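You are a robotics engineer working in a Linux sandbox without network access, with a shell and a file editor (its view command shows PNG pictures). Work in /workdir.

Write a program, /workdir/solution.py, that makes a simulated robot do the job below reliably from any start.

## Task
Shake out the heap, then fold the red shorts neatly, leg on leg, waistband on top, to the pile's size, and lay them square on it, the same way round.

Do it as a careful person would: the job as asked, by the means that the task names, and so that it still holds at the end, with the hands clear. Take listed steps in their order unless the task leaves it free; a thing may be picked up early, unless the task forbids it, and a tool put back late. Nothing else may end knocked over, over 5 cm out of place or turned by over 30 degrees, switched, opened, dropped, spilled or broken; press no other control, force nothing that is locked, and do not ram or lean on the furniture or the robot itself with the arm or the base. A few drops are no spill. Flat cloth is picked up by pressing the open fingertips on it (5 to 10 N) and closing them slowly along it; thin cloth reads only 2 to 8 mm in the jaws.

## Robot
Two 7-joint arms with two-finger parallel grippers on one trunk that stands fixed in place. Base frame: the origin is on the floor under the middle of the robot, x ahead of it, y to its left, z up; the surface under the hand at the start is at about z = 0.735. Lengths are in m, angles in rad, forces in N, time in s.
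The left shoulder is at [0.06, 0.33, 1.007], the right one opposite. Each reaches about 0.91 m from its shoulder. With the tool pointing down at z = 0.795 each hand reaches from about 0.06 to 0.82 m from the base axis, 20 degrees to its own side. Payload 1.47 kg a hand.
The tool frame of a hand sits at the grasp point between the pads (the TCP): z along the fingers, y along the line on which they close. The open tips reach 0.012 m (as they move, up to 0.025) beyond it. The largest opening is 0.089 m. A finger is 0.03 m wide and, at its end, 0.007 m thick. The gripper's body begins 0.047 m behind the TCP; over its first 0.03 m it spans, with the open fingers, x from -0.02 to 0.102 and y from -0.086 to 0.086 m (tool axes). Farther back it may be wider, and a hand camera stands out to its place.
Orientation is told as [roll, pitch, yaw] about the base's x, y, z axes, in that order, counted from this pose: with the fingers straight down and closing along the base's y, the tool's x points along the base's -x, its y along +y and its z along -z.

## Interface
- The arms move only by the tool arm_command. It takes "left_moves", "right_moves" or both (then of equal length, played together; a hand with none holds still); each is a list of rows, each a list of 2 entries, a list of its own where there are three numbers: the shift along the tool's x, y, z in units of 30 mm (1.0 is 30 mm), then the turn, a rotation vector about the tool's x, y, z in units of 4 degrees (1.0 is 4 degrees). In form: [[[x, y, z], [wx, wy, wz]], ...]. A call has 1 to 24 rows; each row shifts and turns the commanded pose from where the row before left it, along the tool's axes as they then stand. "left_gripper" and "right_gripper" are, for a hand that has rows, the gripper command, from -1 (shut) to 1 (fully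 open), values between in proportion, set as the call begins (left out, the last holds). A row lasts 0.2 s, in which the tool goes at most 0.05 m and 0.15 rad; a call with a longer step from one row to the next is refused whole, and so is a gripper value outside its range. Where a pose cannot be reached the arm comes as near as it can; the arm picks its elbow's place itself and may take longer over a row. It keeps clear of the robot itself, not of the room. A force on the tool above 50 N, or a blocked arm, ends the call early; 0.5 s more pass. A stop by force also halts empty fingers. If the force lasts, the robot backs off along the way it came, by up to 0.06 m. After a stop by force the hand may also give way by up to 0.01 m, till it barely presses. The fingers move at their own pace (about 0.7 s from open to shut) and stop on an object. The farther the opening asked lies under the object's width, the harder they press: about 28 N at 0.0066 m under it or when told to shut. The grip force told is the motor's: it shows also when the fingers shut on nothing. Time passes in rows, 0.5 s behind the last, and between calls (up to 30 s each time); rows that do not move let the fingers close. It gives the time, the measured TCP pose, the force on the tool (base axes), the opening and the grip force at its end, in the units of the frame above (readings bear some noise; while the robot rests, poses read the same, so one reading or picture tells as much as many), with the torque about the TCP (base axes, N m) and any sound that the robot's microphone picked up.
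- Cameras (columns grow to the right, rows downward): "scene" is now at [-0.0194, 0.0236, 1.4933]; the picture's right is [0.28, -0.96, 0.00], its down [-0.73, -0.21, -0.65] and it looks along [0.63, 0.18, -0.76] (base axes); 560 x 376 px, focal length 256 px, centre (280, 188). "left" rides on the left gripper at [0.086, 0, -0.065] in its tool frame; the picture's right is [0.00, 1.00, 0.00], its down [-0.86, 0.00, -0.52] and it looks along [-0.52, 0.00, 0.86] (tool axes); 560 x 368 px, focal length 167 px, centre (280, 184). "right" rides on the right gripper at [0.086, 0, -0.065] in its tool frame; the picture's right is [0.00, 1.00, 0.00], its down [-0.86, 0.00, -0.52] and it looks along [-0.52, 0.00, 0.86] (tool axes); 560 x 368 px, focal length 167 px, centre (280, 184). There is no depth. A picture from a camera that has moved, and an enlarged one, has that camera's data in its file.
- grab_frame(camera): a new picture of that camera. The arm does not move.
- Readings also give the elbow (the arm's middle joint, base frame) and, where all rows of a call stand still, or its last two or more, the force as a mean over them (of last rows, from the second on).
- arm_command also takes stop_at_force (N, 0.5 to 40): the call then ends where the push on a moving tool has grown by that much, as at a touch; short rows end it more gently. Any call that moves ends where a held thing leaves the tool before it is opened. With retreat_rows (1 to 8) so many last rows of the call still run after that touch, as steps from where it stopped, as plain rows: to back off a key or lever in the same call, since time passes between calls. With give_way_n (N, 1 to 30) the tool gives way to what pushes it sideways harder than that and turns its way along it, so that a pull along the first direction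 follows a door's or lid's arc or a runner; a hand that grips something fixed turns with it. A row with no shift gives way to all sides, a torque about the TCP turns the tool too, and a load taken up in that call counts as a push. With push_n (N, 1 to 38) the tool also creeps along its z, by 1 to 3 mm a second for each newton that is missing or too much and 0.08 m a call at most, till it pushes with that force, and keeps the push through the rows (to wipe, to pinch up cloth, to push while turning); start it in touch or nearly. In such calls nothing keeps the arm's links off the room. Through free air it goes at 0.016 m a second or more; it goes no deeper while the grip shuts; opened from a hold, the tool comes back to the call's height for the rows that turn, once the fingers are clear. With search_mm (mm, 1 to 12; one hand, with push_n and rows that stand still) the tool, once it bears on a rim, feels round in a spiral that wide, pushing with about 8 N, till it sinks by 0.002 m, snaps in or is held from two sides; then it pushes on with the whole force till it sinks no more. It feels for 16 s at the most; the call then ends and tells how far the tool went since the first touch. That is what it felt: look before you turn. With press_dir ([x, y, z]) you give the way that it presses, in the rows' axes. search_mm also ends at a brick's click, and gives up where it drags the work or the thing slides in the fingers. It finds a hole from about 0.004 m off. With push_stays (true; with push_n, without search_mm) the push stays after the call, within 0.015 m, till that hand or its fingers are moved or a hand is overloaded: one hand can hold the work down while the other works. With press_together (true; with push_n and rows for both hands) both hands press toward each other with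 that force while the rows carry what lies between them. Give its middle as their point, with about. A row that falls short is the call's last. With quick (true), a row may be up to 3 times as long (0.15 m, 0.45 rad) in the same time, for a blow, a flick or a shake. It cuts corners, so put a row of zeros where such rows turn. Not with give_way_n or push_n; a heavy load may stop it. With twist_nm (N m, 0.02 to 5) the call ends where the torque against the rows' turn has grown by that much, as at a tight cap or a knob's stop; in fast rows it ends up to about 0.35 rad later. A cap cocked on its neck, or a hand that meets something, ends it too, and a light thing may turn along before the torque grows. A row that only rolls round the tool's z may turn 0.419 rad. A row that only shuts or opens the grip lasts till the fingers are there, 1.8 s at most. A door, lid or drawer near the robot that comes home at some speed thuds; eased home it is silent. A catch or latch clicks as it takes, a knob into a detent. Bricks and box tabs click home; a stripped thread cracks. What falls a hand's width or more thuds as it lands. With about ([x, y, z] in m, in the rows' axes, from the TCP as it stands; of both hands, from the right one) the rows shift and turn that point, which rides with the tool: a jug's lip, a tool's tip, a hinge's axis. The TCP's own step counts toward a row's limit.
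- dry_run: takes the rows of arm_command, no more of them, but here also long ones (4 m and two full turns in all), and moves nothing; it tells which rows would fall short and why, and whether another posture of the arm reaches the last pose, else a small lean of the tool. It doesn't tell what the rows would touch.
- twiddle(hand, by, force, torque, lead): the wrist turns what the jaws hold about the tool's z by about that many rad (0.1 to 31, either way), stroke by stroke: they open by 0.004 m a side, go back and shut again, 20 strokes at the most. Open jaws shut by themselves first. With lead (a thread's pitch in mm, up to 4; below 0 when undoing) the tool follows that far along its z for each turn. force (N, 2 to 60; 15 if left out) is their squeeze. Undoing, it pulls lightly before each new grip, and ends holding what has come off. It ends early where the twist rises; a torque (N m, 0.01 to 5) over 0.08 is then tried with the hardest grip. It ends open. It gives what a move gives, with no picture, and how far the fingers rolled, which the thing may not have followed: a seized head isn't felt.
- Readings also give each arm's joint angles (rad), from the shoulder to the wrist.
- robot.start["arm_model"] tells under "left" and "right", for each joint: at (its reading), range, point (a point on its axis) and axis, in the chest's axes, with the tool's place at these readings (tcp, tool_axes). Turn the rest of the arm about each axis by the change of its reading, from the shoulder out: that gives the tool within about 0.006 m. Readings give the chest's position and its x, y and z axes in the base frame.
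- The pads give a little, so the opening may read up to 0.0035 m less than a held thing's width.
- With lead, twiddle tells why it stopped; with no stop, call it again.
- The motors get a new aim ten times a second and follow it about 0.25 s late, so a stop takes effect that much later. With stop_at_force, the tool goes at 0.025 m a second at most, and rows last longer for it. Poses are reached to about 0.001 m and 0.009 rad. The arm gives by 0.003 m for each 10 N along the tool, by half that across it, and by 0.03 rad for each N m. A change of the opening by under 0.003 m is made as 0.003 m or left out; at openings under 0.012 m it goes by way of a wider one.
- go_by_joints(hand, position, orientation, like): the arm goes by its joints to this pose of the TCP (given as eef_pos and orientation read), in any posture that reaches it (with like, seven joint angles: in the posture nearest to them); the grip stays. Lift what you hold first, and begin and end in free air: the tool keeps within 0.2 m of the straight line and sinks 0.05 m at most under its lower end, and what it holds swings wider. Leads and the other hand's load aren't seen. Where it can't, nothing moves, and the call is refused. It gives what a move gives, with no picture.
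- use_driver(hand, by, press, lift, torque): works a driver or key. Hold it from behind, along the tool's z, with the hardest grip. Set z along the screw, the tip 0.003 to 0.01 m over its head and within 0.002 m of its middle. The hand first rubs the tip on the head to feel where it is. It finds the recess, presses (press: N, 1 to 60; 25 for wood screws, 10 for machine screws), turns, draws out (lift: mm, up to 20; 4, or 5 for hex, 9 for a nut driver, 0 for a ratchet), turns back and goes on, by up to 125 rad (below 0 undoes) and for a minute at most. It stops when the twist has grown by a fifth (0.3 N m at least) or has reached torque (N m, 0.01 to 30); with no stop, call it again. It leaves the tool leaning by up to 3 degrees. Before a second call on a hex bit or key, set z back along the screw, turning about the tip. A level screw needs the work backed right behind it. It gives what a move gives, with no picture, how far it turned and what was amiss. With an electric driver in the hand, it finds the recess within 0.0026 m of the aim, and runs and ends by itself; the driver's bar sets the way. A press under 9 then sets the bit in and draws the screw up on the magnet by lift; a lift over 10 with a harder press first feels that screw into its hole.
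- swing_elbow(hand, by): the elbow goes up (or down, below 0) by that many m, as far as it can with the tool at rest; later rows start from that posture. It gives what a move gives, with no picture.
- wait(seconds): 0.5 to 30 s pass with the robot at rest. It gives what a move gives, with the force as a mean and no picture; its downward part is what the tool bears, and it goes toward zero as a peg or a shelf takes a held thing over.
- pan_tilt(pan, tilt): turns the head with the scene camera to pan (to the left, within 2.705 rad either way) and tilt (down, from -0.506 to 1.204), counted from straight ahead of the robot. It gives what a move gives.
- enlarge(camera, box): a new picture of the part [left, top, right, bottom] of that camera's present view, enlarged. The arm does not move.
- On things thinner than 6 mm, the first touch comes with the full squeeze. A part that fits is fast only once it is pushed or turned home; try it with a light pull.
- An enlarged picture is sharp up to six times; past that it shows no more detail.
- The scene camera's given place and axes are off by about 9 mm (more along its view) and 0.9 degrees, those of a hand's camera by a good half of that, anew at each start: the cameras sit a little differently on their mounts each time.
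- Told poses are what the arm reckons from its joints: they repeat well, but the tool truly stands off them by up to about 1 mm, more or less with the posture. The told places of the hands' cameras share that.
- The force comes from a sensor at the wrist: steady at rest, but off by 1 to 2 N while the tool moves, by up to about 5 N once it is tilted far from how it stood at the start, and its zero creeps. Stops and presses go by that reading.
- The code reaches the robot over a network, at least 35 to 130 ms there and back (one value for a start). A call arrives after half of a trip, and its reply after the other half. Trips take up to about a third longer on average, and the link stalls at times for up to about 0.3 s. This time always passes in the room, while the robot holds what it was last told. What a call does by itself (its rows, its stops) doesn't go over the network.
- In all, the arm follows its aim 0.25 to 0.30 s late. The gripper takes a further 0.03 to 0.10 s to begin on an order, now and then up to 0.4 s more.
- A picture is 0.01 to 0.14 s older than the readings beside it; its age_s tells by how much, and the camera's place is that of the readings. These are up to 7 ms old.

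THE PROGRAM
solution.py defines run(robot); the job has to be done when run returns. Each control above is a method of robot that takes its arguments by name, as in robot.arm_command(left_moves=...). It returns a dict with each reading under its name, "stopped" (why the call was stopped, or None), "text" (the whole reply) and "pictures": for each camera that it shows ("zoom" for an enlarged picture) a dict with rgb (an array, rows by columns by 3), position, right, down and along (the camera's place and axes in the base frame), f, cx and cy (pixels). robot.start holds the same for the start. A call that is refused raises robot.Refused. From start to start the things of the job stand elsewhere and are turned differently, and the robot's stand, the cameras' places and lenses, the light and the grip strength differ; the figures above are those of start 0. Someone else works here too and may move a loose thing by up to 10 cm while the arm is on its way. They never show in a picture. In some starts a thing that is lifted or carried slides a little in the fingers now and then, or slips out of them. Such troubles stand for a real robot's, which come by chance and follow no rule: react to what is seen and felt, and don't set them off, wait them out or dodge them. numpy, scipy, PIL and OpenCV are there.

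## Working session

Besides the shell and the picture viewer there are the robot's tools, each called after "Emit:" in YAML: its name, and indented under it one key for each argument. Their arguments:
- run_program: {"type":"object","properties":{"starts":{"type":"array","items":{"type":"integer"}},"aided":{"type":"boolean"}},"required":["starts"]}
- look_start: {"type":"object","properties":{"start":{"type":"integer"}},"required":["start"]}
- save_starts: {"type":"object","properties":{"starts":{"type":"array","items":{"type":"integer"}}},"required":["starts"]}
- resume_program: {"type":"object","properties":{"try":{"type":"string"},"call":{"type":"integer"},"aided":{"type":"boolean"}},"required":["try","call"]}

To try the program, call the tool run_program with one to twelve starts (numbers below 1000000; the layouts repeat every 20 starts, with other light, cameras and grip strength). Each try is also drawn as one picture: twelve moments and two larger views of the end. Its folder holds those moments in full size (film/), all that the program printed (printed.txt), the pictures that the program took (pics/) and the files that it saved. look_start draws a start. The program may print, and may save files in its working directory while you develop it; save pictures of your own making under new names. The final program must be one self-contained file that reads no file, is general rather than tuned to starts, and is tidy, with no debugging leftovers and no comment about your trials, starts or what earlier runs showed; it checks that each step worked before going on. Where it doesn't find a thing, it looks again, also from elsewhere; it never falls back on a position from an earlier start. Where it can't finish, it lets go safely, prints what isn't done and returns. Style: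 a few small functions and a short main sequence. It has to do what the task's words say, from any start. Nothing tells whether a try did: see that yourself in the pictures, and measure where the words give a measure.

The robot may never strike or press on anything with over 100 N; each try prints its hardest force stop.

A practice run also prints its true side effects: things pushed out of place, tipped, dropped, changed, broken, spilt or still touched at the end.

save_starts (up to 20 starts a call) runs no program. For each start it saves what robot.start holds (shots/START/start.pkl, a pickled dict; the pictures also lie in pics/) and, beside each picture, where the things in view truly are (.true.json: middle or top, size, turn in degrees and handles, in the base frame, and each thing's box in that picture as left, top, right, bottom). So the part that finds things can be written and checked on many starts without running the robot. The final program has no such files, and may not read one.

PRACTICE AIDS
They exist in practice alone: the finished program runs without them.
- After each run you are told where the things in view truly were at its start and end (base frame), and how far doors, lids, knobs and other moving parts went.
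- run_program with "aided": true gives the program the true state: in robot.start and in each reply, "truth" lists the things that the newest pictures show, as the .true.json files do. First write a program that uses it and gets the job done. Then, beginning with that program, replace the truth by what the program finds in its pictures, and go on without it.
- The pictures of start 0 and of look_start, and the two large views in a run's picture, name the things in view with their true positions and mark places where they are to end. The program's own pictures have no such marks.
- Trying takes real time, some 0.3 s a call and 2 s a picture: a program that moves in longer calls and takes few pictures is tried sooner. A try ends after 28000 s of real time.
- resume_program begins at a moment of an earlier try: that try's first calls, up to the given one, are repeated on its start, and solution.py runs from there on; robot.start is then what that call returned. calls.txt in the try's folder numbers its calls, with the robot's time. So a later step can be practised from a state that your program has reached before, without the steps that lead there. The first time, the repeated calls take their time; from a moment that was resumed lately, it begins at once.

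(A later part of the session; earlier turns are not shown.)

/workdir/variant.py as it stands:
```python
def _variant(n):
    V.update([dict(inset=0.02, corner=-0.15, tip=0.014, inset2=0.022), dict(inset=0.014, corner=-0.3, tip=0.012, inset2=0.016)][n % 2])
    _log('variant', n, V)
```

View /workdir/view/a.png

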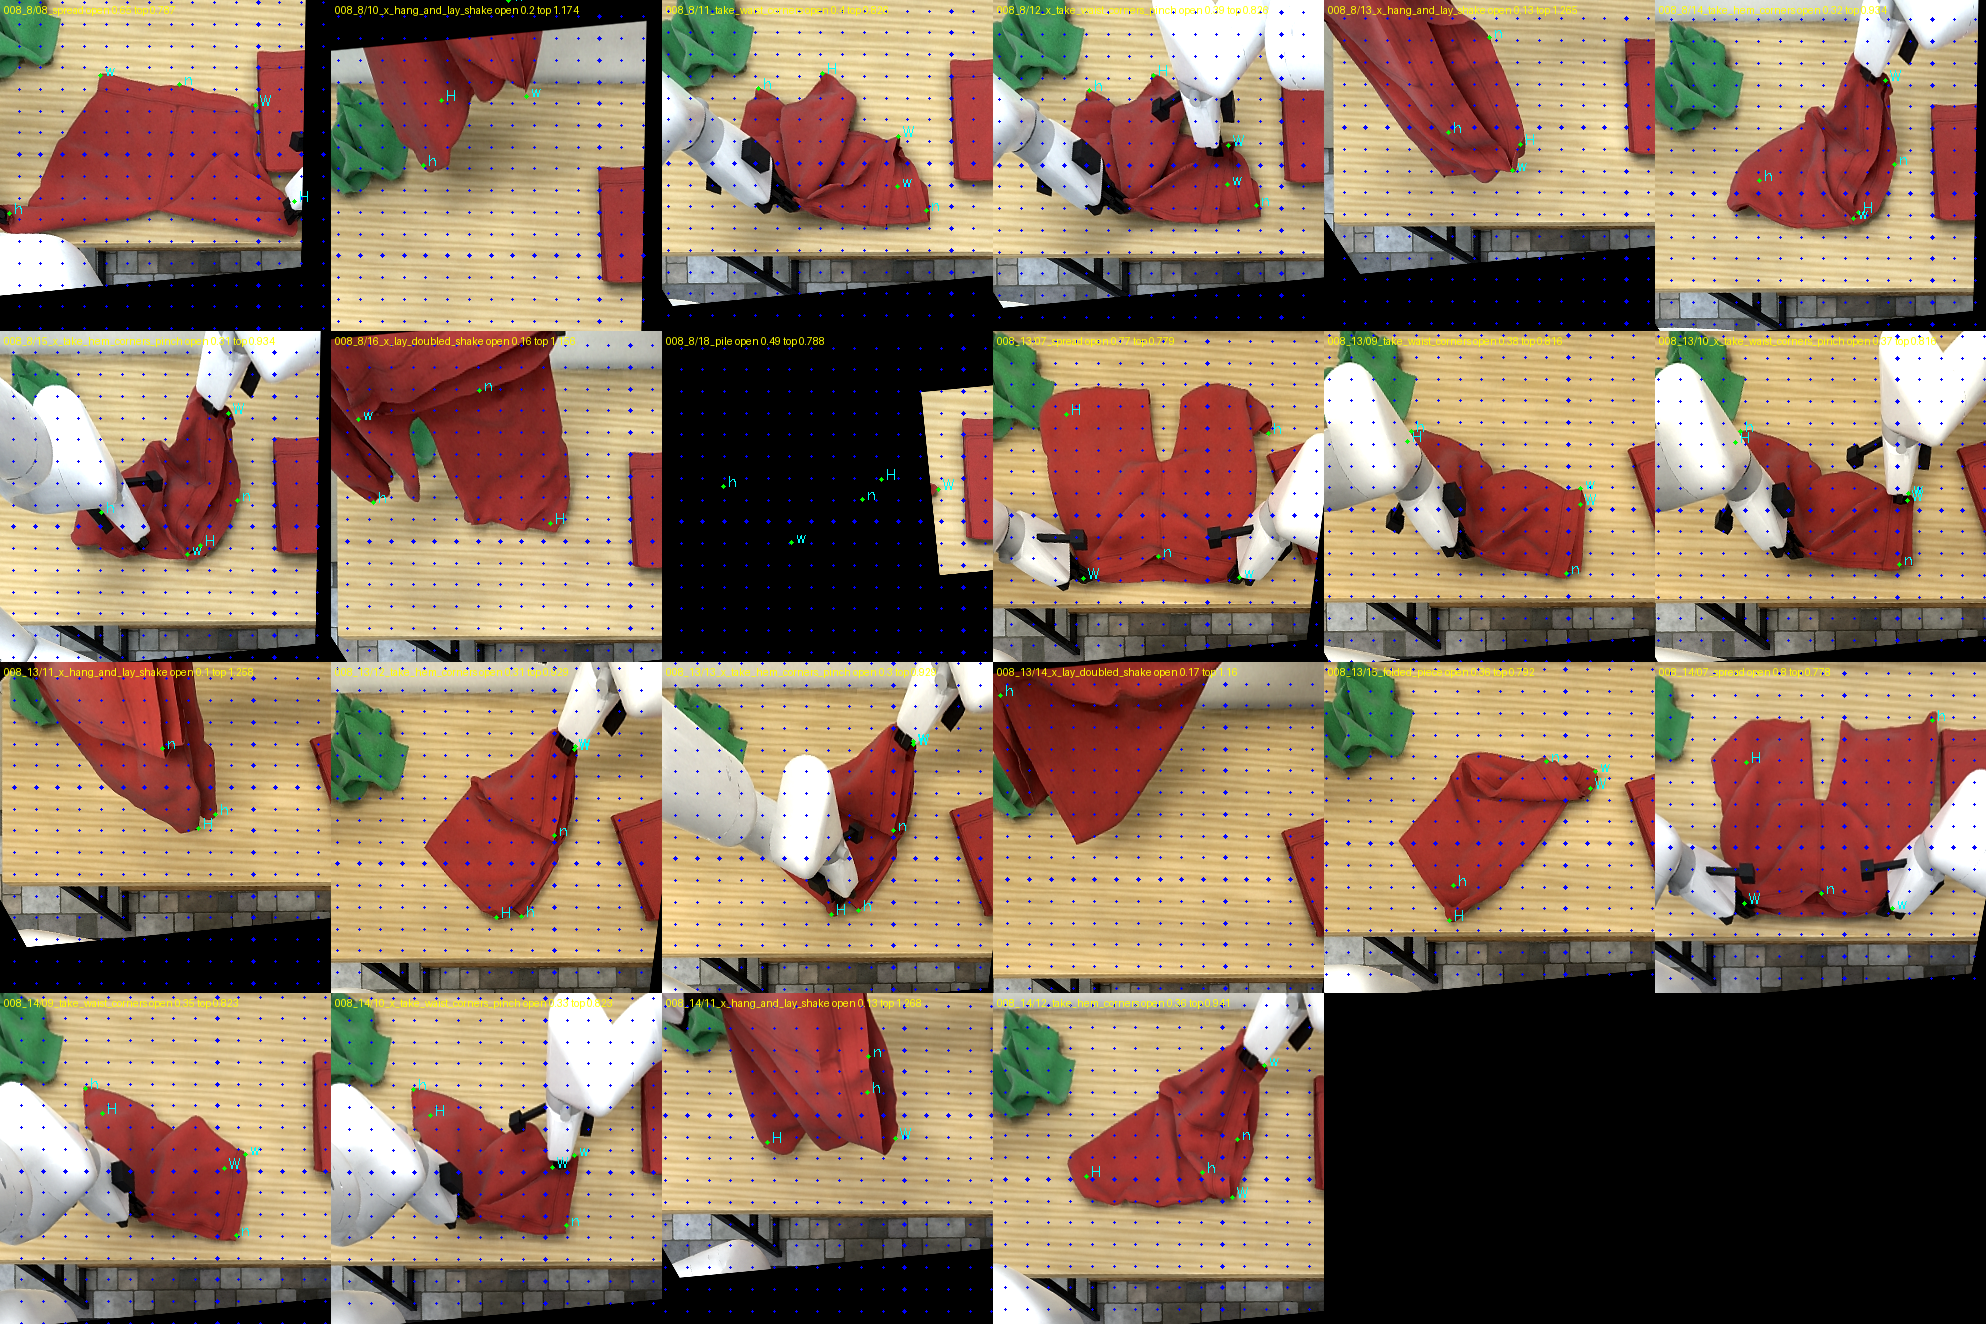

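```bash
cd /workdir && ls && wc -l core.py dev.py variant.py mock.py && cat core.py
```

```text
__pycache__
big.py
build.sh
core.py
core_006.py
core_007.py
dev.py
geo.py
layouts.pkl
lib0.py
lib1.py
m.txt
m0.txt
m1.txt
mock.py
mont.py
pics
qh.py
runs
shots
showlooks.py
sl.py
solution.py
sq.py
start0
t_a.py
t_cal.py
t_lane.py
t_lay.py
t_table.py
t_vis.py
variant.py
view
vis1.py
  642 core.py
   80 dev.py
    3 variant.py
  104 mock.py
  829 total
"""Shake out the red shorts, fold them leg on leg and crosswise, and lay them on their pile."""
import contextlib
import itertools

import cv2
import numpy as np
from scipy.optimize import least_squares
from scipy.spatial.transform import Rotation

HANDS = ("left", "right")
SIDE = {"left": 1, "right": -1}
SHOULDER = {hand: np.array([0.06, 0.33 * SIDE[hand], 1.007]) for hand in HANDS}
TABLE, PILE_TOP = 0.735, 0.767
LENGTH, HALF_WAIST, HALF_HEM, FOLD = 0.465, 0.19, 0.29, 0.268
OPEN, NARROW, SHUT = 0.15, -0.2, -1.0
UPRIGHT = [-0.6, -0.3, 0.0, 2.2, 0.0, 1.3, -0.7]


class Setback(Exception):
    """A step did not work out."""


def require(condition, otherwise):
    if not condition:
        raise Setback(otherwise)


def heading(angle):
    return np.array([np.cos(angle), np.sin(angle)])


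def bearing(vector):
    return np.arctan2(vector[1], vector[0])


def wrap(angle, middle=0.0):
    return (angle - middle + np.pi) % (2 * np.pi) - np.pi + middle


# Arms. A pose is [x, y, z, yaw, lean along x, lean along y]; at yaw 0 the hand's camera is on the far side.

def attitude(pose):
    return Rotation.from_rotvec([pose[5], -pose[4], 0]) * Rotation.from_euler("xz", [np.pi, pose[3]])


def overreach(hand, poses, shortest=0.28, longest=0.61):
    """How far the wrist would lie outside the shell round the shoulder that it can reach."""
    tilt = np.linalg.norm(poses[:, 4:], axis=1, keepdims=True)
    axis = np.hstack([poses[:, 4:] * np.sinc(tilt / np.pi), -np.cos(tilt)])
    wrist = poses[:, :3] - 0.247 * axis - SHOULDER[hand]
    along = (wrist * axis).sum(1)
    span = np.hypot(along, np.linalg.norm(np.cross(wrist, axis), axis=1) - 0.076)
    return np.maximum(span - longest, shortest - span).clip(0)


LEANS = np.array([[0, 0, 0, 0, a, b] for a in np.arange(-60, 61) for b in np.arange(-60, 61)]) * 0.03


def within_reach(hand, pose):
    """The pose, leaned by as little as brings it within reach."""
    if overreach(hand, pose[None], 0.21, 0.63)[0] == 0 and pose[2] < TABLE + 0.16:
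        return pose
    poses = pose + LEANS
    return poses[np.argmin(np.linalg.norm(LEANS, axis=1) + 60 * overreach(hand, poses))]


def eased(hand, pose):
    """The pose, pointing no farther from the shoulder than leaves the wrist bent."""
    out, height = pose[:2] - SHOULDER[hand][:2], pose[2] - TABLE
    most = max(0.07 + 2.2 * height, 1.1 * np.linalg.norm(out) + 1.3 * height - 0.33)
    excess = max(0, pose[4:] @ heading(bearing(out)) - most)
    return pose - [0, 0, 0, 0, *(excess * heading(bearing(out)))]


def pinch_pose(hand, z, spot, yaw, slack, lean=0.0):
    """A pose with both fingertips level at spot, turned from yaw by at most slack."""
    lean = eased(hand, np.array([*spot, z, yaw, *(lean * heading(yaw))]))[4:] @ heading(yaw)
    turn, tilt = (a.ravel() for a in np.meshgrid(np.linspace(-slack, slack, 21), np.arange(-0.45, 0.86, 0.05)))
    poses = np.array([[*spot, z, yaw + a, *(b * heading(yaw + a))] for a, b in zip(turn, tilt)])
    miss = overreach(hand, poses, 0.215, 0.628) + (abs(poses[:, 3] - bearing(spot - SHOULDER[hand][:2])) > 2.8)
    best = np.argmin(abs(turn) + 0.8 * abs(tilt - lean) + 100 * miss)
    require(miss[best] < 0.008, "the cloth lies out of reach")
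    return poses[best]


class Arms:
    def __init__(self, robot):
        self.robot, self.now, self.holding = robot, robot.start, set()

    def place(self, hand):
        return np.array(self.now[hand + "_eef_pos"])

    def axes(self, hand):
        return Rotation.from_euler("xyz", self.now[hand + "_orientation"]) * Rotation.from_euler("y", np.pi)

    def pose(self, hand):
        place, finger = self.place(hand), self.axes(hand).apply([0, 0, 1])
        lean = np.arccos(np.clip(-finger[2], -1, 1)) * heading(bearing(finger))
        yaw = bearing((Rotation.from_rotvec([-lean[1], lean[0], 0]) * self.axes(hand)).apply([1, 0, 0]))
        wound = bearing(place - SHOULDER[hand]) + SIDE[hand] * self.now[hand + "_joint angles"][6]
        return np.array([*place, wrap(yaw, wound), *lean])

    def raised(self, hand, by):
        return self.pose(hand) + [0, 0, by, 0, 0, 0]

    def twist(self, hand):
        """How far the upper arm is rolled away from carrying the elbow upright."""
        return abs(self.now[hand + "_joint angles"][2])

    def width(self):
        return np.linalg.norm(self.place("left") - self.place("right"))

    def send(self, rows, grip=None, **options):
        """One call with these rows for each hand; notes any cloth that has left the fingers."""
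        for hand in rows:
            options[hand + "_moves"] = rows[hand]
            if grip is not None:
                options[hand + "_gripper"] = float(grip)
        self.now = self.robot.arm_command(**options)
        lost = {hand for hand in self.holding if self.now[hand + "_opening"] < 0.001}
        self.holding -= lost
        require(not lost, "the cloth slipped from the fingers")

    def stay(self, hands, rows=1, **options):
        self.send({hand: [[[0, 0, 0], [0, 0, 0]]] * rows for hand in hands}, **options)

    def trace(self, ways, step):
        """Poses for each hand, one a row, along straight lines through the waypoints."""
        hands = list(ways[0])
        goal = np.array([self.pose(hand) for hand in hands])
        path = [goal]
        for way in ways:
            start, goal = goal, np.array([way[hand] for hand in hands], float)
            for coarse in between(start, goal, step, 0.12):
                leaned = np.array([within_reach(hand, pose) for hand, pose in zip(hands, coarse)])
                path += between(path[-1], leaned, 0.048, 0.145)
        return {hand: [poses[i] for poses in path[1:]] for i, hand in enumerate(hands)}

    def rows(self, hand, poses):
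        place, axes, rows = self.place(hand), self.axes(hand), []
        for pose in poses:
            shift, turn = axes.inv().apply(pose[:3] - place), (axes.inv() * attitude(pose)).as_rotvec()
            shift *= min(1, 0.0495 / max(np.linalg.norm(shift), 1e-9))
            turn *= min(1, 0.149 / max(np.linalg.norm(turn), 1e-9))
            rows.append([(shift / 0.03).tolist(), (turn / np.radians(4)).tolist()])
            place, axes = place + axes.apply(shift), axes * Rotation.from_rotvec(turn)
        return rows

    def move(self, *ways, step=0.045, **options):
        """Go through the waypoints, each {hand: pose}, and make sure of having arrived."""
        path = self.trace(ways, step)
        for first in range(0, len(next(iter(path.values()))), 24):
            part = {hand: poses[first:first + 24] for hand, poses in path.items()}
            self.send({hand: self.rows(hand, poses) for hand, poses in part.items()}, **options)
            if "stop_at_force" in options and self.now["stopped"]:
                return
            require(all(np.linalg.norm(self.place(hand) - poses[-1][:3]) < 0.03 for hand, poses in part.items()),
                    "an arm did not get through")

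    def shake(self, by):
        rows = {}
        for hand in self.holding:
            shift, rest = self.axes(hand).inv().apply(by) / 0.03, [0, 0, 0]
            rows[hand] = [[shift.tolist(), rest], [rest, rest], [(-shift).tolist(), rest], [rest, rest]] * 2
        self.send(rows, quick=True)

    def pinch(self, spots, opening=OPEN, floor=TABLE, hover=0.1):
        """Press the open fingertips on the cloth and close them along it; spots: {hand: (place, yaw, slack)}."""
        self.park([hand for hand in spots if self.twist(hand) > 1.4])
        poses = {hand: pinch_pose(hand, floor + 0.024, *spot) for hand, spot in spots.items()}
        above = {hand: pose + [0, 0, hover, 0, 0, 0] for hand, pose in poses.items()}
        near = {hand: pose - [*attitude(pose).apply([0, 0, 0.011]), 0, 0, 0] for hand, pose in poses.items()}
        self.move({hand: self.raised(hand, max(0, above[hand][2] - self.place(hand)[2])) for hand in poses},
                  above, near, grip=opening)
        for _ in range(3):
            self.stay(poses, 6, push_n=7)
            if all(self.now[hand + "_wrist_force"][2] > 3.5 for hand in poses):
                break
        for grip in ((opening + SHUT) / 2, SHUT):
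            self.stay(poses, grip=grip, push_n=7)
        self.holding |= {hand for hand in poses if self.now[hand + "_opening"] > 0.001}
        require(self.holding >= set(poses), "the fingers missed the cloth")

    def let_go(self, hands, opening=OPEN):
        self.holding -= set(hands)
        self.stay(hands, grip=opening)

    def park(self, hands=HANDS):
        """Take empty hands up and out of the head camera's view, and untwist their arms."""
        if hands:
            self.move({hand: self.raised(hand, max(0, 0.9 - self.place(hand)[2])) for hand in hands},
                      {hand: [0.4, 0.63 * SIDE[hand], 1.02, 0, 0, 0] for hand in hands}, grip=OPEN)
        for hand in hands:
            if self.twist(hand) > 0.9:
                with contextlib.suppress(self.robot.Refused):
                    self.now = self.robot.go_by_joints(hand=hand, position=self.now[hand + "_eef_pos"],
                                                       orientation=self.now[hand + "_orientation"], like=UPRIGHT)


def between(start, goal, step, turn):
    """Even steps from start to goal, for several poses at once."""
    change = goal - start
    turning = abs(change[:, 3]) + np.linalg.norm(change[:, 4:], axis=1)
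    count = int(np.ceil(max(np.linalg.norm(change[:, :3], axis=1).max() / step, turning.max() / turn) - 1e-6))
    return [start + change * (k + 1) / max(count, 1) for k in range(max(count, 1))]


# Pictures. Masks are maps of the table seen from straight above.

CELL = 0.0025
MAP_Y, MAP_X = np.meshgrid(0.9 - CELL * np.arange(720), 1.1 - CELL * np.arange(400))


def project(camera, points):
    ray = np.asarray(points, float) - camera["position"]
    across = np.stack([ray @ camera["right"], ray @ camera["down"]], -1)
    return [camera["cx"], camera["cy"]] + camera["f"] * across / (ray @ camera["along"])[..., None]


def corrected(camera, error):
    turn = Rotation.from_rotvec(error[3:]).as_matrix()
    return dict(camera, position=camera["position"] + error[:3],
                **{axis: turn @ camera[axis] for axis in ("right", "down", "along")})


def from_above(camera, z):
    pixel = project(camera, np.dstack([MAP_X, MAP_Y, np.full_like(MAP_X, z)])).astype(np.float32) - 0.5
    return cv2.remap(cv2.GaussianBlur(camera["rgb"], (0, 0), 0.7), pixel, None, cv2.INTER_LINEAR).astype(np.float32)


def disc(radius):
    return cv2.getStructuringElement(cv2.MORPH_ELLIPSE, (2 * round(radius / CELL) + 1,) * 2)


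def red(top):
    mask = ((top[..., 1] < 0.58 * top[..., 0]) & (top[..., 2] < 0.7 * top[..., 0]) & (top[..., 0] > 25)).astype(np.uint8)
    return cv2.morphologyEx(cv2.morphologyEx(mask, cv2.MORPH_CLOSE, disc(0.003)), cv2.MORPH_OPEN, disc(0.005))


def patches(mask, least):
    """The connected parts of at least that area, largest first."""
    _, labels, stats, _ = cv2.connectedComponentsWithStats(mask)
    return [(labels == i).astype(np.uint8) for i in 1 + np.argsort(-stats[1:, 4]) if stats[i, 4] * CELL ** 2 >= least]


def points(mask):
    return np.column_stack([MAP_X[mask > 0], MAP_Y[mask > 0]])


def filled(polygon):
    cells = np.round(([0.9, 1.1] - np.asarray(polygon)[:, ::-1]) / CELL * 16).astype(np.int32)
    return cv2.fillPoly(np.zeros(MAP_X.shape, np.uint8), [cells], 1, shift=4)


def corner(mask, angle):
    """The mask's farthest tip in that direction, and the direction from it into the cloth."""
    cloth = points(mask)
    out = cloth @ heading(angle)
    tip = cloth[out > out.max() - 0.004].mean(0)
    return tip, bearing(cloth[np.linalg.norm(cloth - tip, axis=1) < 0.06].mean(0) - tip)


def around(spot, radius):
    return (np.hypot(MAP_X - spot[0], MAP_Y - spot[1]) < radius).astype(np.uint8)


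def table_top(top):
    """The mask of the table as far as it is bare or under red cloth."""
    cloth = red(top) & (abs(MAP_Y) < 0.6)
    ring = cv2.dilate(cloth, disc(0.06)) > cv2.dilate(cloth, disc(0.025))
    smooth = cv2.GaussianBlur(top, (0, 0), 1.5) + 1
    colour = np.dstack([smooth[..., 1:] / smooth[..., :1], np.log(smooth[..., 0])])
    wood = (abs(colour - np.median(colour[ring], 0)) < [0.06, 0.11, 0.4]).all(-1).astype(np.uint8)
    tops = patches(cv2.morphologyEx(wood, cv2.MORPH_OPEN, disc(0.015)), 0.1)
    require(tops, "the table is not in view")
    table = filled(cv2.convexHull(points(tops[0]).astype(np.float32))[:, 0])
    return cv2.morphologyEx(tops[0] | cloth & table, cv2.MORPH_CLOSE, disc(0.035))


def finger_end(pixels, direction, depth):
    """How far the pixels reach in that direction, and where the middle of their end lies across it."""
    along, across = pixels @ direction, pixels @ [-direction[1], direction[0]]
    end = across[along > along.max() - depth]
    return np.array([along.max(), (end.min() + end.max()) / 2])


def fingertip_misfit(picture, place, axes):
    """A function of the camera's error: how far the shut fingertips are seen from where they are."""
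    at, scale = project(picture, place), picture["f"] / np.linalg.norm(place - picture["position"])
    direction = heading(bearing(project(picture, place + axes.apply([0, 0, 0.01])) - at))
    rgb = cv2.GaussianBlur(picture["rgb"], (0, 0), 1.2).astype(float)
    dark = (rgb.max(-1) < 0.5 * np.percentile(rgb[..., 0], 70)) & (np.ptp(rgb, axis=-1) < 0.25 * rgb.max(-1) + 4)
    dark = cv2.morphologyEx(dark.astype(np.uint8), cv2.MORPH_OPEN, np.ones((7, 7)))
    count, labels, stats, middles = cv2.connectedComponentsWithStats(dark)
    large = [i for i in range(1, count) if stats[i, 4] > (0.02 * scale) ** 2]
    if not large:
        return lambda error: np.zeros(2)
    finger = min(large, key=lambda i: np.linalg.norm(middles[i] - at + 0.015 * scale * direction))
    seen = finger_end(np.argwhere(labels == finger)[:, ::-1] + 0.5, direction, 0.018 * scale)
    tips = place + axes.apply(list(itertools.product((-0.015, 0.015), (-0.007, 0.007), (0.012, 0.022))))
    return lambda error: (finger_end(project(corrected(picture, error), tips), direction, 0.018 * scale) - seen) / scale


class Scene:
    """What the head camera tells about the table, the pile and the shorts."""

    def __init__(self, robot, arms):
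        self.robot, self.error = robot, np.zeros(6)
        robot.pan_tilt(pan=0.1, tilt=0.9)
        self.camera = robot.grab_frame(camera="scene")["pictures"]["scene"]
        self.calibrate(arms)
        arms.park()
        self.survey()

    def zoom(self, low, high):
        box = np.clip([*low, *high], 0, self.camera["rgb"].shape[1::-1] * 2).astype(int).tolist()
< truncated lines 357-388 >
...n self.zoom(pixels.min(0), pixels.max(0))

    def measure_pile(self):
        """The middle of the pile's folded edge, and the direction from there to its waistband."""
        pile = points(self.pile)
        picture = self.view(pile.min(0) - 0.05, pile.max(0) + 0.05)
        found = patches(red(from_above(picture, TABLE + 0.005)) & red(from_above(picture, PILE_TOP)), 0.02)
        footprint = points(max(found, key=lambda part: (part & self.pile).sum()))
        self.pile_angle = np.radians((cv2.minAreaRect(footprint.astype(np.float32))[2] + 45) % 90 - 45 + 2.3)
        ahead, left = heading(self.pile_angle), heading(self.pile_angle + np.pi / 2)
        self.pile_corner = (footprint @ ahead).min() * ahead + (footprint @ left).max() * left

    def shorts(self, heights=(0.005,)):
        """The mask of the shorts, as far as they are red when taken to lie at each of these heights."""
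        picture = self.view([self.near - 0.02, self.pile_left - 0.1], [self.near + 0.62, self.left])
        mask = self.table & ~cv2.dilate(self.pile, disc(0.01))
        for height in heights:
            mask &= red(from_above(picture, TABLE + height))
        found = patches(mask, 0.005)
        require(found, "the shorts are not in view")
        return found[0]


# The job.

def grasp_heap(arms, scene):
    heap = scene.shorts((0.005, 0.04))
    depth = cv2.distanceTransform(heap, cv2.DIST_L2, 5)
    spot = points(depth > 0.9 * depth.max())
    spot = spot[np.argmin(np.linalg.norm(spot - spot.mean(0), axis=1))]
    pose = pinch_pose("left", TABLE + 0.075, spot, bearing(spot - SHOULDER["left"][:2]), 0.5)
    arms.move({"left": pose + [0, 0, 0.13, 0, 0, 0]}, {"left": pose}, grip=0.4)
    arms.stay(["left"], grip=SHUT)
    if arms.now["left_opening"] > 0.001:
        arms.holding.add("left")
    else:
        arms.pinch({"left": (spot, pose[3], 0.5)})


def drag_out(arms, scene):
    """Let the shorts hang from the left hand, shake them and draw them out along the table; gives their far tip."""
    x, end = max(scene.near + 0.19, 0.42), min(scene.left - 0.05, scene.pile_left + 0.72)
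    arms.move({"left": arms.raised("left", 0.15)}, {"left": [x, end - 0.64, 1.4, 0, 0.5, -0.6]})
    arms.shake([0, 0, -0.07])
    arms.move({"left": [x, end - 0.61, 1.36, 0, 0.4, -0.6]}, {"left": [x, end, TABLE + 0.05, 0, 0, -0.3]})
    return corner(scene.shorts(), -np.pi / 2)


def pair(middle, z, across, width, yaws, lean=0.0, rise=0.0, inward=0.0):
    """Both hands a width apart, the left one in the direction across and higher by rise.

    The fingers point away from their shoulders by lean and toward each other by inward."""
    poses = {}
    for hand in HANDS:
        out = SIDE[hand] * heading(across)
        spot = middle + width / 2 * out
        tilt = lean * heading(bearing(spot - SHOULDER[hand][:2])) - inward * out
        poses[hand] = eased(hand, np.array([*spot, z + SIDE[hand] * rise / 2, yaws[hand], *tilt]))
    return poses


def in_line(arms, across):
    """The yaws that keep the pads in the plane of the cloth once the hands stand in the direction across."""
    line = wrap(bearing(arms.place("left") - arms.place("right")), across)
    return {hand: across + np.pi * np.round((arms.pose(hand)[3] - line) / np.pi) for hand in HANDS}


def shake_taut(arms, middle, z, across, yaws, **stance):
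    """Lift the shorts by both hands, draw the held edge taut and shake them; gives the hands' level distance."""
    width = np.sqrt(max(arms.width() ** 2 - stance.get("rise", 0) ** 2, 0.03)) - 0.015
    arms.move({hand: arms.raised(hand, 0.1) for hand in HANDS}, pair(middle, z, across, width, yaws, **stance))
    arms.move({hand: arms.pose(hand) + [*(0.16 * SIDE[hand] * heading(across)), 0, 0, 0, 0] for hand in HANDS},
              stop_at_force=4)
    require(arms.now["stopped"], "the cloth does not come taut")
    width = np.linalg.norm((arms.place("left") - arms.place("right"))[:2]) - 0.015
    arms.move(pair(middle, z, across, width, yaws, **stance))
    arms.shake([0, 0, -0.07])
    return width


def spread(arms, scene):
    """Shake the shorts between both hands and lay them out toward the robot; gives their mask."""
    yaws = {hand: arms.pose(hand)[3] for hand in HANDS}
    end = np.array([scene.near + 0.05, scene.lane + 0.02])
    width = shake_taut(arms, end + [0.24, -0.02], TABLE + 0.53, np.pi / 2, yaws, lean=0.9, inward=0.5)
    if width < 0.4:
        end = np.array([max(scene.near + 0.06, 0.31), scene.lane])
    elif width < 0.53:
        return None
    arms.move(pair(end + [0.42, -0.03], TABLE + 0.47, np.pi / 2, width, yaws, 1.0, inward=0.5),
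              pair(end, TABLE + (0.04 if width < 0.4 else 0.055), np.pi / 2, width, yaws, 0.0, inward=0.5))
    return scene.shorts()


def reachable(hand, spot):
    return np.linalg.norm(spot - SHOULDER[hand][:2]) < 0.83


def find_crotch(arms, cloth):
    """The head of the gap between the legs, if the shorts lie open with their waistband between the hands."""
    waist = (arms.place("left") + arms.place("right"))[:2] / 2
    gap = points(around(waist + [0.29, 0], 0.08) > cloth)
    if arms.width() > 0.4 or cloth.sum() * CELL ** 2 < 0.14 or len(gap) < 100:
        return None
    crotch = gap[gap[:, 0] < gap[:, 0].min() + 0.008].mean(0)
    return crotch if abs(crotch - waist - [0.255, 0]).max() < 0.035 else None


def pinch_waistband(arms, cloth):
    """Change over to the two far corners, if they can be those of the waistband."""
    tips = {hand: corner(cloth, 0.45 * SIDE[hand])[0] for hand in HANDS}
    band = tips["left"] - tips["right"]
    if min(tips[hand][0] - arms.place(hand)[0] for hand in HANDS) < 0.22 or not 0.22 < np.linalg.norm(band) < 0.42:
        return False
    arms.let_go(HANDS)
    across, inset = bearing(band), V["inset"]
    arms.pinch({hand: (tips[hand] + inset * heading(across + np.pi / 2) - SIDE[hand] * 0.018 * heading(across),
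                       across - np.pi * (hand == "left"), 0.8) for hand in HANDS}, V["corner"])
    return True


def shake_out(arms, scene):
    """Regrasp trailing tips until the shorts lie open, held by the waistband; gives the place of the crotch."""
    grasp_heap(arms, scene)
    for lay in range(14):
        if "right" not in arms.holding:
            tip, inward = drag_out(arms, scene)
            hand = "right" if lay and np.linalg.norm(tip - arms.place("left")[:2]) > 0.56 else "left"
        else:
            cloth = spread(arms, scene)
            if cloth is None:
                arms.let_go(["right"])
                arms.park(["right"])
                continue
            crotch = find_crotch(arms, cloth)
            if crotch is not None:
                return crotch
            if arms.width() > 0.5 and pinch_waistband(arms, cloth):
                continue
            tip, inward = corner(cloth, 0)
            hand = min(HANDS, key=lambda hand: abs(arms.place(hand)[1] - tip[1]))
            deep = tip[0] - arms.place(hand)[0] > 0.32
            if not deep or not reachable(hand, tip) or arms.width() < 0.5:
                arms.let_go(HANDS)
                arms.park(["right"])
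                if deep and hand == "right":
                    tip, inward = corner(scene.shorts(), -2.0)
                hand = "left"
        if hand in arms.holding:
            arms.let_go([hand])
        arms.pinch({hand: (tip + V["tip"] * heading(inward), wrap(2 * inward + np.pi) / 2, 1.57)}, V["corner"])
    raise Setback("the shorts stay tangled")


def hang_and_lay(arms, start, end, across, rise, drop):
    """Let the shorts hang from both hands over start, shake them, and draw them down along the table to end."""
    yaws, width = in_line(arms, across), np.sqrt(arms.width() ** 2 - rise ** 2) - 0.004
    arms.move({hand: arms.raised(hand, 0.1) for hand in HANDS},
              pair(start, TABLE + drop + 0.07, across, width, yaws, 0.6, rise, 0.3))
    arms.shake([0, 0, -0.06])
    arms.move(pair(start, TABLE + drop, across, width, yaws, 0.6, rise, 0.3),
              pair(end, TABLE + 0.035 + abs(rise) / 2, across, width, yaws, 0.2, rise, 0.3), step=0.035)


def fold_leg_on_leg(arms, scene, crotch):
    """Lift the shorts by their centre seam, so that the two halves fall together."""
    waist = (arms.place("left") + arms.place("right"))[:2] / 2
    seam = bearing(crotch - waist)
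    arms.let_go(["left"])
    arms.pinch({"left": (crotch - 0.024 * heading(seam), seam, 0.15)})
    arms.let_go(["right"])
    arms.move({"left": arms.raised("left", 0.012) + [0, 0.01, 0, 0, 0, -0.65], "right": arms.raised("right", 0.04)})
    arms.pinch({"right": (waist + 0.025 * heading(seam), seam, 0.15, 0.35)}, hover=0.045)
    arms.move({"right": eased("right", arms.raised("right", 0.015) + [0, -0.03, 0, 0, 0, 0.4])})
    end = np.array([max(scene.near + 0.08, 0.35), scene.lane])
    hang_and_lay(arms, end + [0.33, 0], end, np.pi / 2, 0.055, 0.34)


def take_waist_corners(arms, scene):
    """Move the right hand on to both ends of the waistband and lay the legs out from there; gives their direction."""
    expected = arms.place("right")[:2] + [0.185, 0]
    arms.let_go(["right"], NARROW)
    arms.park(["right"])
    tip, _ = corner(scene.shorts() & around(expected, 0.12), -0.9)
    require(np.linalg.norm(tip - expected) < 0.07, "the halves do not lie together")
    arms.pinch({"right": (tip + [-V["inset2"], 0.022], 1.5, 0.4)})
    ahead, left = heading(-0.4), heading(np.pi / 2 - 0.4)
    hem = np.array([max(scene.near + 0.07, 0.33), scene.lane + 0.02])
    hang_and_lay(arms, hem + 0.08 * left, hem + 0.08 * left + 0.3 * ahead, np.pi / 2 - 0.4, -0.155, 0.37)
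    return hem


def take_hem_corners(arms, scene, expected):
    """Move the left hand on to the outer corners of both hems."""
    arms.let_go(["left"], NARROW)
    arms.park(["left"])
    tip, _ = corner(scene.shorts() & around(expected, 0.2), np.pi - 0.1)
    require(np.linalg.norm(tip - expected) < 0.12, "the legs do not lie together")
    seam = bearing(arms.place("right")[:2] - tip)
    arms.pinch({"left": (tip + 0.026 * heading(seam) + V["inset2"] * heading(seam + np.pi / 2), seam, 0.4)})


def lay_doubled(arms, scene):
    """Shake the shorts out by both side seams at once and lay them down leg on leg, the waistband on the right."""
    flare = HALF_HEM - HALF_WAIST
    for turn in np.arange(-1.1, -1.6, -0.05):
        ahead, left = heading(turn), heading(turn + np.pi / 2)
        hem = np.array([scene.near + 0.05, scene.pile_left + 0.05 - (flare * left + LENGTH * ahead)[1]])
        if np.linalg.norm(hem + (HALF_HEM + 0.03) * left + LENGTH * ahead - SHOULDER["right"][:2]) < 0.86:
            break
    across, middle = turn + np.pi, hem + LENGTH / 2 * ahead
    yaws = in_line(arms, across)
    width = shake_taut(arms, middle + 0.18 * left, TABLE + 0.37, across, yaws, rise=flare, lean=0.6)
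    slant, seam = np.arctan2(flare, width), np.hypot(width, flare)
    arms.move(pair(middle + (HALF_HEM + 0.04) * left, TABLE + 0.28, across, width, yaws, 0.8, flare),
              pair(middle + (HALF_HEM + 0.02) * left, TABLE + 0.24, across, width, yaws, 0.8, flare),
              pair(middle + 0.1 * left, TABLE + 0.06, across + 0.85 * slant, seam, yaws, 0.45, 0.02),
              pair(middle + flare / 2 * left, TABLE + 0.035, across + slant, seam, yaws, 0.45), step=0.035)
    arms.let_go(HANDS, NARROW)
    arms.park()
    return turn


def folded_piece(scene, turn):
    """The shorts folded leg on leg: their points, and the direction along their folded edge to the waistband."""
    cloth = points(scene.shorts((0.003, 0.015)))
    along, across = cloth @ heading(turn), cloth @ heading(turn + np.pi / 2)
    stations = along.max() - np.arange(0.06, 0.25, 0.01)
    return cloth, turn + np.arctan(np.polyfit(stations, [across[abs(along - s) < 0.004].max() for s in stations], 1)[0])


def fold_onto_pile(arms, scene, turn):
    """Pick the shorts up along the crosswise fold and draw them onto the pile, waistband on top."""
    cloth, angle = folded_piece(scene, turn)
    require(0.42 < np.ptp(cloth @ heading(angle)) < 0.52, "the shorts do not lie leg on leg")
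    scene.measure_pile()
    ahead, left = heading(angle), heading(angle + np.pi / 2)
    fold = np.percentile(cloth @ ahead, 99.5) - FOLD
    edge = cloth[abs(cloth @ ahead - fold) < 0.01] @ left
    ends = {"left": edge.max() - 0.018, "right": edge.min() + 0.02}
    arms.pinch({hand: (fold * ahead + ends[hand] * left, angle - SIDE[hand] * np.pi / 2, 0.4, {"left": 0.1, "right": 0.6}[hand]) for hand in HANDS},
               floor=TABLE + 0.004, hover=0.06)
    width, final, grips = arms.width(), scene.pile_angle, {hand: arms.pose(hand)[3] - angle for hand in HANDS}

    def line(middle, z, direction, lean, inward=0.1):
        yaws = {hand: direction + grips[hand] for hand in HANDS}
        return pair(middle, z, direction + np.pi / 2, width, yaws, lean, inward=inward)

    start = (arms.place("left") + arms.place("right"))[:2] / 2
    goal = scene.pile_corner - (0.024 + width / 2) * heading(final + np.pi / 2) + 0.015 * heading(final)
    over = goal + 0.25 * heading(final)
    out = over + width / 2 * heading(final + np.pi / 2) - SHOULDER["left"][:2]
    over -= max(0, np.linalg.norm(out) - 0.875) * heading(bearing(out))
    arms.move(line(start, TABLE + 0.12, angle, 0.25, 0.35), line(start + [0.02, -0.08], PILE_TOP + 0.27, angle + 0.6 * (final - angle), 0.45, 0.3),
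              line(over, PILE_TOP + 0.3, final, 0.7), step=0.035)
    arms.stay(HANDS, 4)
    arms.move(line(over, PILE_TOP + 0.275, final, 0.7), line(goal + 0.03 * heading(final), PILE_TOP + 0.07, final, 0.45),
              line(goal, PILE_TOP + 0.04, final, 0.45), step=0.025)
    arms.let_go(HANDS, -0.3)
    arms.move(line(goal - 0.04 * heading(final), PILE_TOP + 0.09, final, 0.3))
    arms.park()
    scene.measure_pile()


def recover(arms, scene):
    """Put down whatever is still held in the middle of the free table and take the hands away."""
    if len(arms.holding) == 2:
        arms.let_go(["right"])
    idle = [hand for hand in HANDS if hand not in arms.holding]
    arms.park(idle)
    for hand in list(arms.holding):
        x, y = scene.near + 0.27, scene.pile_left + 0.24
        arms.move({hand: arms.raised(hand, max(0, 1.0 - arms.place(hand)[2]))}, {hand: [x, y, 1.35, 0, 0, 0]},
                  {hand: [x, y, TABLE + 0.15, 0, 0, 0]})
        arms.let_go([hand])
        arms.park([hand])


def run(robot):
    arms = Arms(robot)
    scene = Scene(robot, arms)
    for attempt in range(ATTEMPTS):
        try:
            if attempt:
                recover(arms, scene)
            fold_leg_on_leg(arms, scene, shake_out(arms, scene))
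            take_hem_corners(arms, scene, take_waist_corners(arms, scene))
            fold_onto_pile(arms, scene, lay_doubled(arms, scene))
            return
        except Setback as setback:
            print("Starting over:", setback)


ATTEMPTS = 3
V = dict(inset=0.02, corner=-0.15, tip=0.014, inset2=0.022)
```

```bash
cd /workdir && cat dev.py variant.py build.sh sl.py big.py sq.py; ls runs | tail -30
```

```text
# ---- development wrapper ----
import inspect as _inspect, pickle as _pickle, time as _time, traceback as _tb
_LOG = open('log.txt', 'w'); _T0 = _time.time(); _S = dict(n=0, k=0, truth=None, t=0)
def _log(*a):
    print(*a, file=_LOG, flush=True)
class _Over(Exception): pass
class _Proxy:
    def __init__(s, robot): s._r = robot; s.start = robot.start; s.Refused = robot.Refused; _S['truth'] = robot.start.get('truth'); _S['now'] = robot.start
    def __getattr__(s, name):
        f = getattr(s._r, name)
        def call(**kw):
            tag = '/'.join(x.function for x in _inspect.stack(0)[1:7][::-1] if x.function not in ('run', '_run', 'send', '<module>', 'zoom', 'view', 'wrapped', '_shorts', '_pile') )[-48:]
            if _S['t'] > SIM_LIMIT: raise _Over()
            r = f(**kw); _S['n'] += 1
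            if r.get('truth'): _S['truth'] = r['truth']
            if 'left_eef_pos' in r:
                _S['t'] = r['t'] - s.start['t']; _S['now'] = r
                a = Arms(s); a.now = r
                _log(f"#{_S['n']} [{tag}] t={r['t']} w={_time.time()-_T0:.0f}", *[f"{h[0]}:{np.round(a.pose(h),3).tolist()} F={r[h+'_wrist_force']} op={r[h+'_opening']}" for h in HANDS], (r.get('stopped') or '')[:150])
                _log('        q', np.round(r['left_joint angles'], 1).tolist(), np.round(r['right_joint angles'], 1).tolist())
            else: _log(f"#{_S['n']} [{tag}] {name}")
            if name == 'enlarge': _S['zoom'] = r['pictures']['zoom']
            return r
        return call
def _keep(self, name, mask=None):
    _S['k'] += 1
    t = _S['truth'] or []
    for x in t:
        if 'football' in x['name']: _log('     truth', {k: v for k, v in x.items() if k in ('own_corners', 'neck', 'lies_open', 'top_z')})
    _log('     pile', [(x['centre'], x['yaw']) for x in t if 'folded' in x['name']])
    _pickle.dump(dict(cam=corrected(_S['zoom'], self.error), truth=t, mask=None if mask is None else np.packbits(mask), n=_S['n'],
                      now={k: v for k, v in _S['now'].items() if k not in ('pictures', 'truth', 'text')},
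                      scene={k: (np.packbits(v) if k in ('table', 'pile') else v) for k, v in vars(self).items() if k not in ('robot', 'camera')}),
                 open(f"look{_S['k']:02d}_{name}.pkl", 'wb'))
_shorts0, _pile0 = Scene.shorts, Scene.measure_pile
def _shorts(self, *a, **k):
    m = None
    try:
        m = _shorts0(self, *a, **k); return m
    finally: _keep(self, _inspect.stack(0)[1].function, m)
def _pile(self, *a, **k):
    try: return _pile0(self, *a, **k)
    finally: _keep(self, 'pile')
Scene.shorts, Scene.measure_pile = _shorts, _pile
_scene0 = Scene.__init__
def _scene(self, *a): _S['scene'] = self; _scene0(self, *a)
Scene.__init__ = _scene
def _snap(name):
    sc = _S.get('scene')
    if sc is None or not hasattr(sc, 'pile_left'): return
    sc.view([sc.near - 0.02, sc.pile_left - (0.45 if 'onto_pile' in name else 0.1)], [sc.near + 0.62, sc.left]); _keep(sc, name)
def _after(cls, fn, callers):
    f0 = getattr(cls, fn)
    def wrapped(self, *a, **k):
        who = _inspect.stack(0)[1].function
        if who == 'shake_taut': who = _inspect.stack(0)[2].function
        try: return f0(self, *a, **k)
        finally:
            if who in callers and _S['t'] <= SIM_LIMIT: _snap(f'x_{who}_{fn}')
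    setattr(cls, fn, wrapped)
_after(Arms, 'pinch', ('take_waist_corners', 'take_hem_corners', 'fold_onto_pile'))
_after(Arms, 'let_go', ('fold_onto_pile',))
_after(Arms, 'shake', ('lay_doubled', 'hang_and_lay'))
_after(Arms, 'stay', ('fold_onto_pile',))
_KEYS = {(0.355, 0.165): 0, (0.435, 0.158): 1, (0.384, 0.26): 2, (0.425, 0.183): 3, (0.384, 0.079): 4, (0.446, 0.124): 5, (0.467, 0.269): 6, (0.451, 0.103): 7, (0.388, 0.252): 8, (0.404, 0.226): 9, (0.383, 0.081): 10, (0.427, 0.178): 11, (0.442, 0.139): 12, (0.428, 0.175): 13, (0.433, 0.163): 14, (0.431, 0.167): 15, (0.419, 0.195): 16, (0.452, 0.316): 17, (0.405, 0.225): 18, (0.429, 0.173): 19}
def _start_no(robot):
    p = robot.start['left_eef_pos']
    k = min(_KEYS, key=lambda k: abs(k[0] - p[0]) + abs(k[1] - p[1]))
    return _KEYS[k]
_init0 = Setback.__init__
def _init(self, *a): _log('!!! SETBACK', *a); _init0(self, *a)
Setback.__init__ = _init
_run = run
def run(robot):
    _variant(_start_no(robot))
    try: _run(_Proxy(robot)); print('returned at', _S['t'])
    except _Over: print('time limit')
    except Exception: _log(_tb.format_exc()); print(_tb.format_exc()[-400:])
def _variant(n):
    V.update([dict(inset=0.02, corner=-0.15, tip=0.014, inset2=0.022), dict(inset=0.014, corner=-0.3, tip=0.012, inset2=0.016)][n % 2])
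    _log('variant', n, V)
#!/bin/bash
cd /workdir; (cat core.py; echo "SIM_LIMIT = ${1:-330}"; cat variant.py dev.py) > solution.py; python3 -m py_compile solution.py && echo built
"""montage of the logged looks: sl.py cols scale globs..."""
import sys,glob,pickle,numpy as np,cv2,geo
from mont import mont
def onplane(c,uv,z):
    uv=np.asarray(uv,float); d=c['along']+(uv[...,:1]-c['cx'])/c['f']*c['right']+(uv[...,1:]-c['cy'])/c['f']*c['down']
    return c['position']+d*((z-c['position'][2])/d[...,2:])
def crop(d,res=0.0025,pile=False):
    s=d['scene']; box=(s['near']-0.08,s['near']+0.64,s['pile_left']-0.12,s['pile_left']+0.86); z=0.74
    if pile:
        c=s['pile_corner']; box=(c[0]-0.14,c[0]+0.40,c[1]-0.48,c[1]+0.255); res=res*0.75; z=0.767
    o=geo.top(d['cam'],*box,res,z=z,grid=0.1)
    t=[t for t in d['truth'] if 'football' in t['name']]
    if t:
        for n,p in zip(['H','h','w','W','n'],t[0]['own_corners']+[t[0]['neck']]):
            q=onplane(d['cam'],geo.project(d['cam'],p),z)
            u=(int((box[3]-q[1])/res),int((box[1]-q[0])/res)); cv2.circle(o,u,2,(0,255,0),-1); cv2.putText(o,n,(u[0]+4,u[1]),0,0.5,(0,255,255),1)
    return o
if __name__=='__main__':
    f=[x for a in sys.argv[3:] for x in sorted(glob.glob(a))]
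    if not any('pile' in a for a in sys.argv[3:]): f=[x for x in f if not(('01_pile' in x) or 'grasp_heap' in x)]
    mont([crop(pickle.load(open(x,'rb')),pile=x.endswith('_pile.pkl')) for x in f],int(sys.argv[1]),'view/a.png',float(sys.argv[2]),[x[9:-4].replace('start','').replace('look','') for x in f])
import pickle,sys,glob,geo,numpy as np,cv2
from mont import mont
from sl import onplane
ims=[];lab=[]
cols=int(sys.argv[1]); res=float(sys.argv[2]); half=float(sys.argv[3])
for f in [x for a in sys.argv[4:] for x in sorted(glob.glob(a))]:
    d=pickle.load(open(f,'rb')); t=[t for t in d['truth'] if 'football' in t['name']]
    if not t: continue
    t=t[0]; P=np.array(t['own_corners']+[t['neck']]); c=np.mean(t['corners'],0); z=0.742 if c[2]<0.76 else 0.775
    box=(c[0]-half,c[0]+half,c[1]-half,c[1]+half)
    o=geo.top(d['cam'],*box,res,z=z,grid=0.05); o=np.clip((o.astype(float)-15)*1.5,0,255).astype(np.uint8)
    for n,p in zip('HhwWn',P):
        q=onplane(d['cam'],geo.project(d['cam'],p),z); u=(int((box[3]-q[1])/res),int((box[1]-q[0])/res)); cv2.circle(o,u,2,(0,255,0),-1); cv2.putText(o,n,(u[0]+4,u[1]),0,0.5,(0,255,255),1)
    ims.append(o); lab.append(f[5:-4].replace('start','').replace('look','')+f" open {t['lies_open']} top {t['top_z']}")
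mont(ims,cols,'view/a.png',1.0,lab)
import sys,glob,re
for r in sorted(glob.glob(sys.argv[1]),key=lambda x:int(x.split('start')[-1].split('_')[0])):
    out=[]; t=0
    for l in open(r+'/log.txt'):
        m=re.search(r'\] t=([\d.]+)',l)
        if m: t=float(m.group(1))
        if l.startswith('!!!'): out.append(f'!{t:.0f}:'+l[12:32].strip())
        m=re.match(r'#(\d+) \[(.*)/shorts\] enlarge',l) or re.match(r'#(\d+) \[(\w*)shorts\] enlarge',l)
        if m: out.append(f"{m.group(2).split('/')[-1][:6]}#{m.group(1)}@{t:.0f}")
    print(r[5:],' '.join(out))
006_start2
006_start3
006_start4
006_start5
006_start6
006_start7
007_start0
007_start1
007_start10
007_start11
007_start12
007_start13
007_start2
007_start3
007_start4
007_start5
007_start6
007_start7
008_start0
008_start1
008_start11
008_start12
008_start13
008_start14
008_start2
008_start5
008_start6
008_start7
008_start8
008_start9
```

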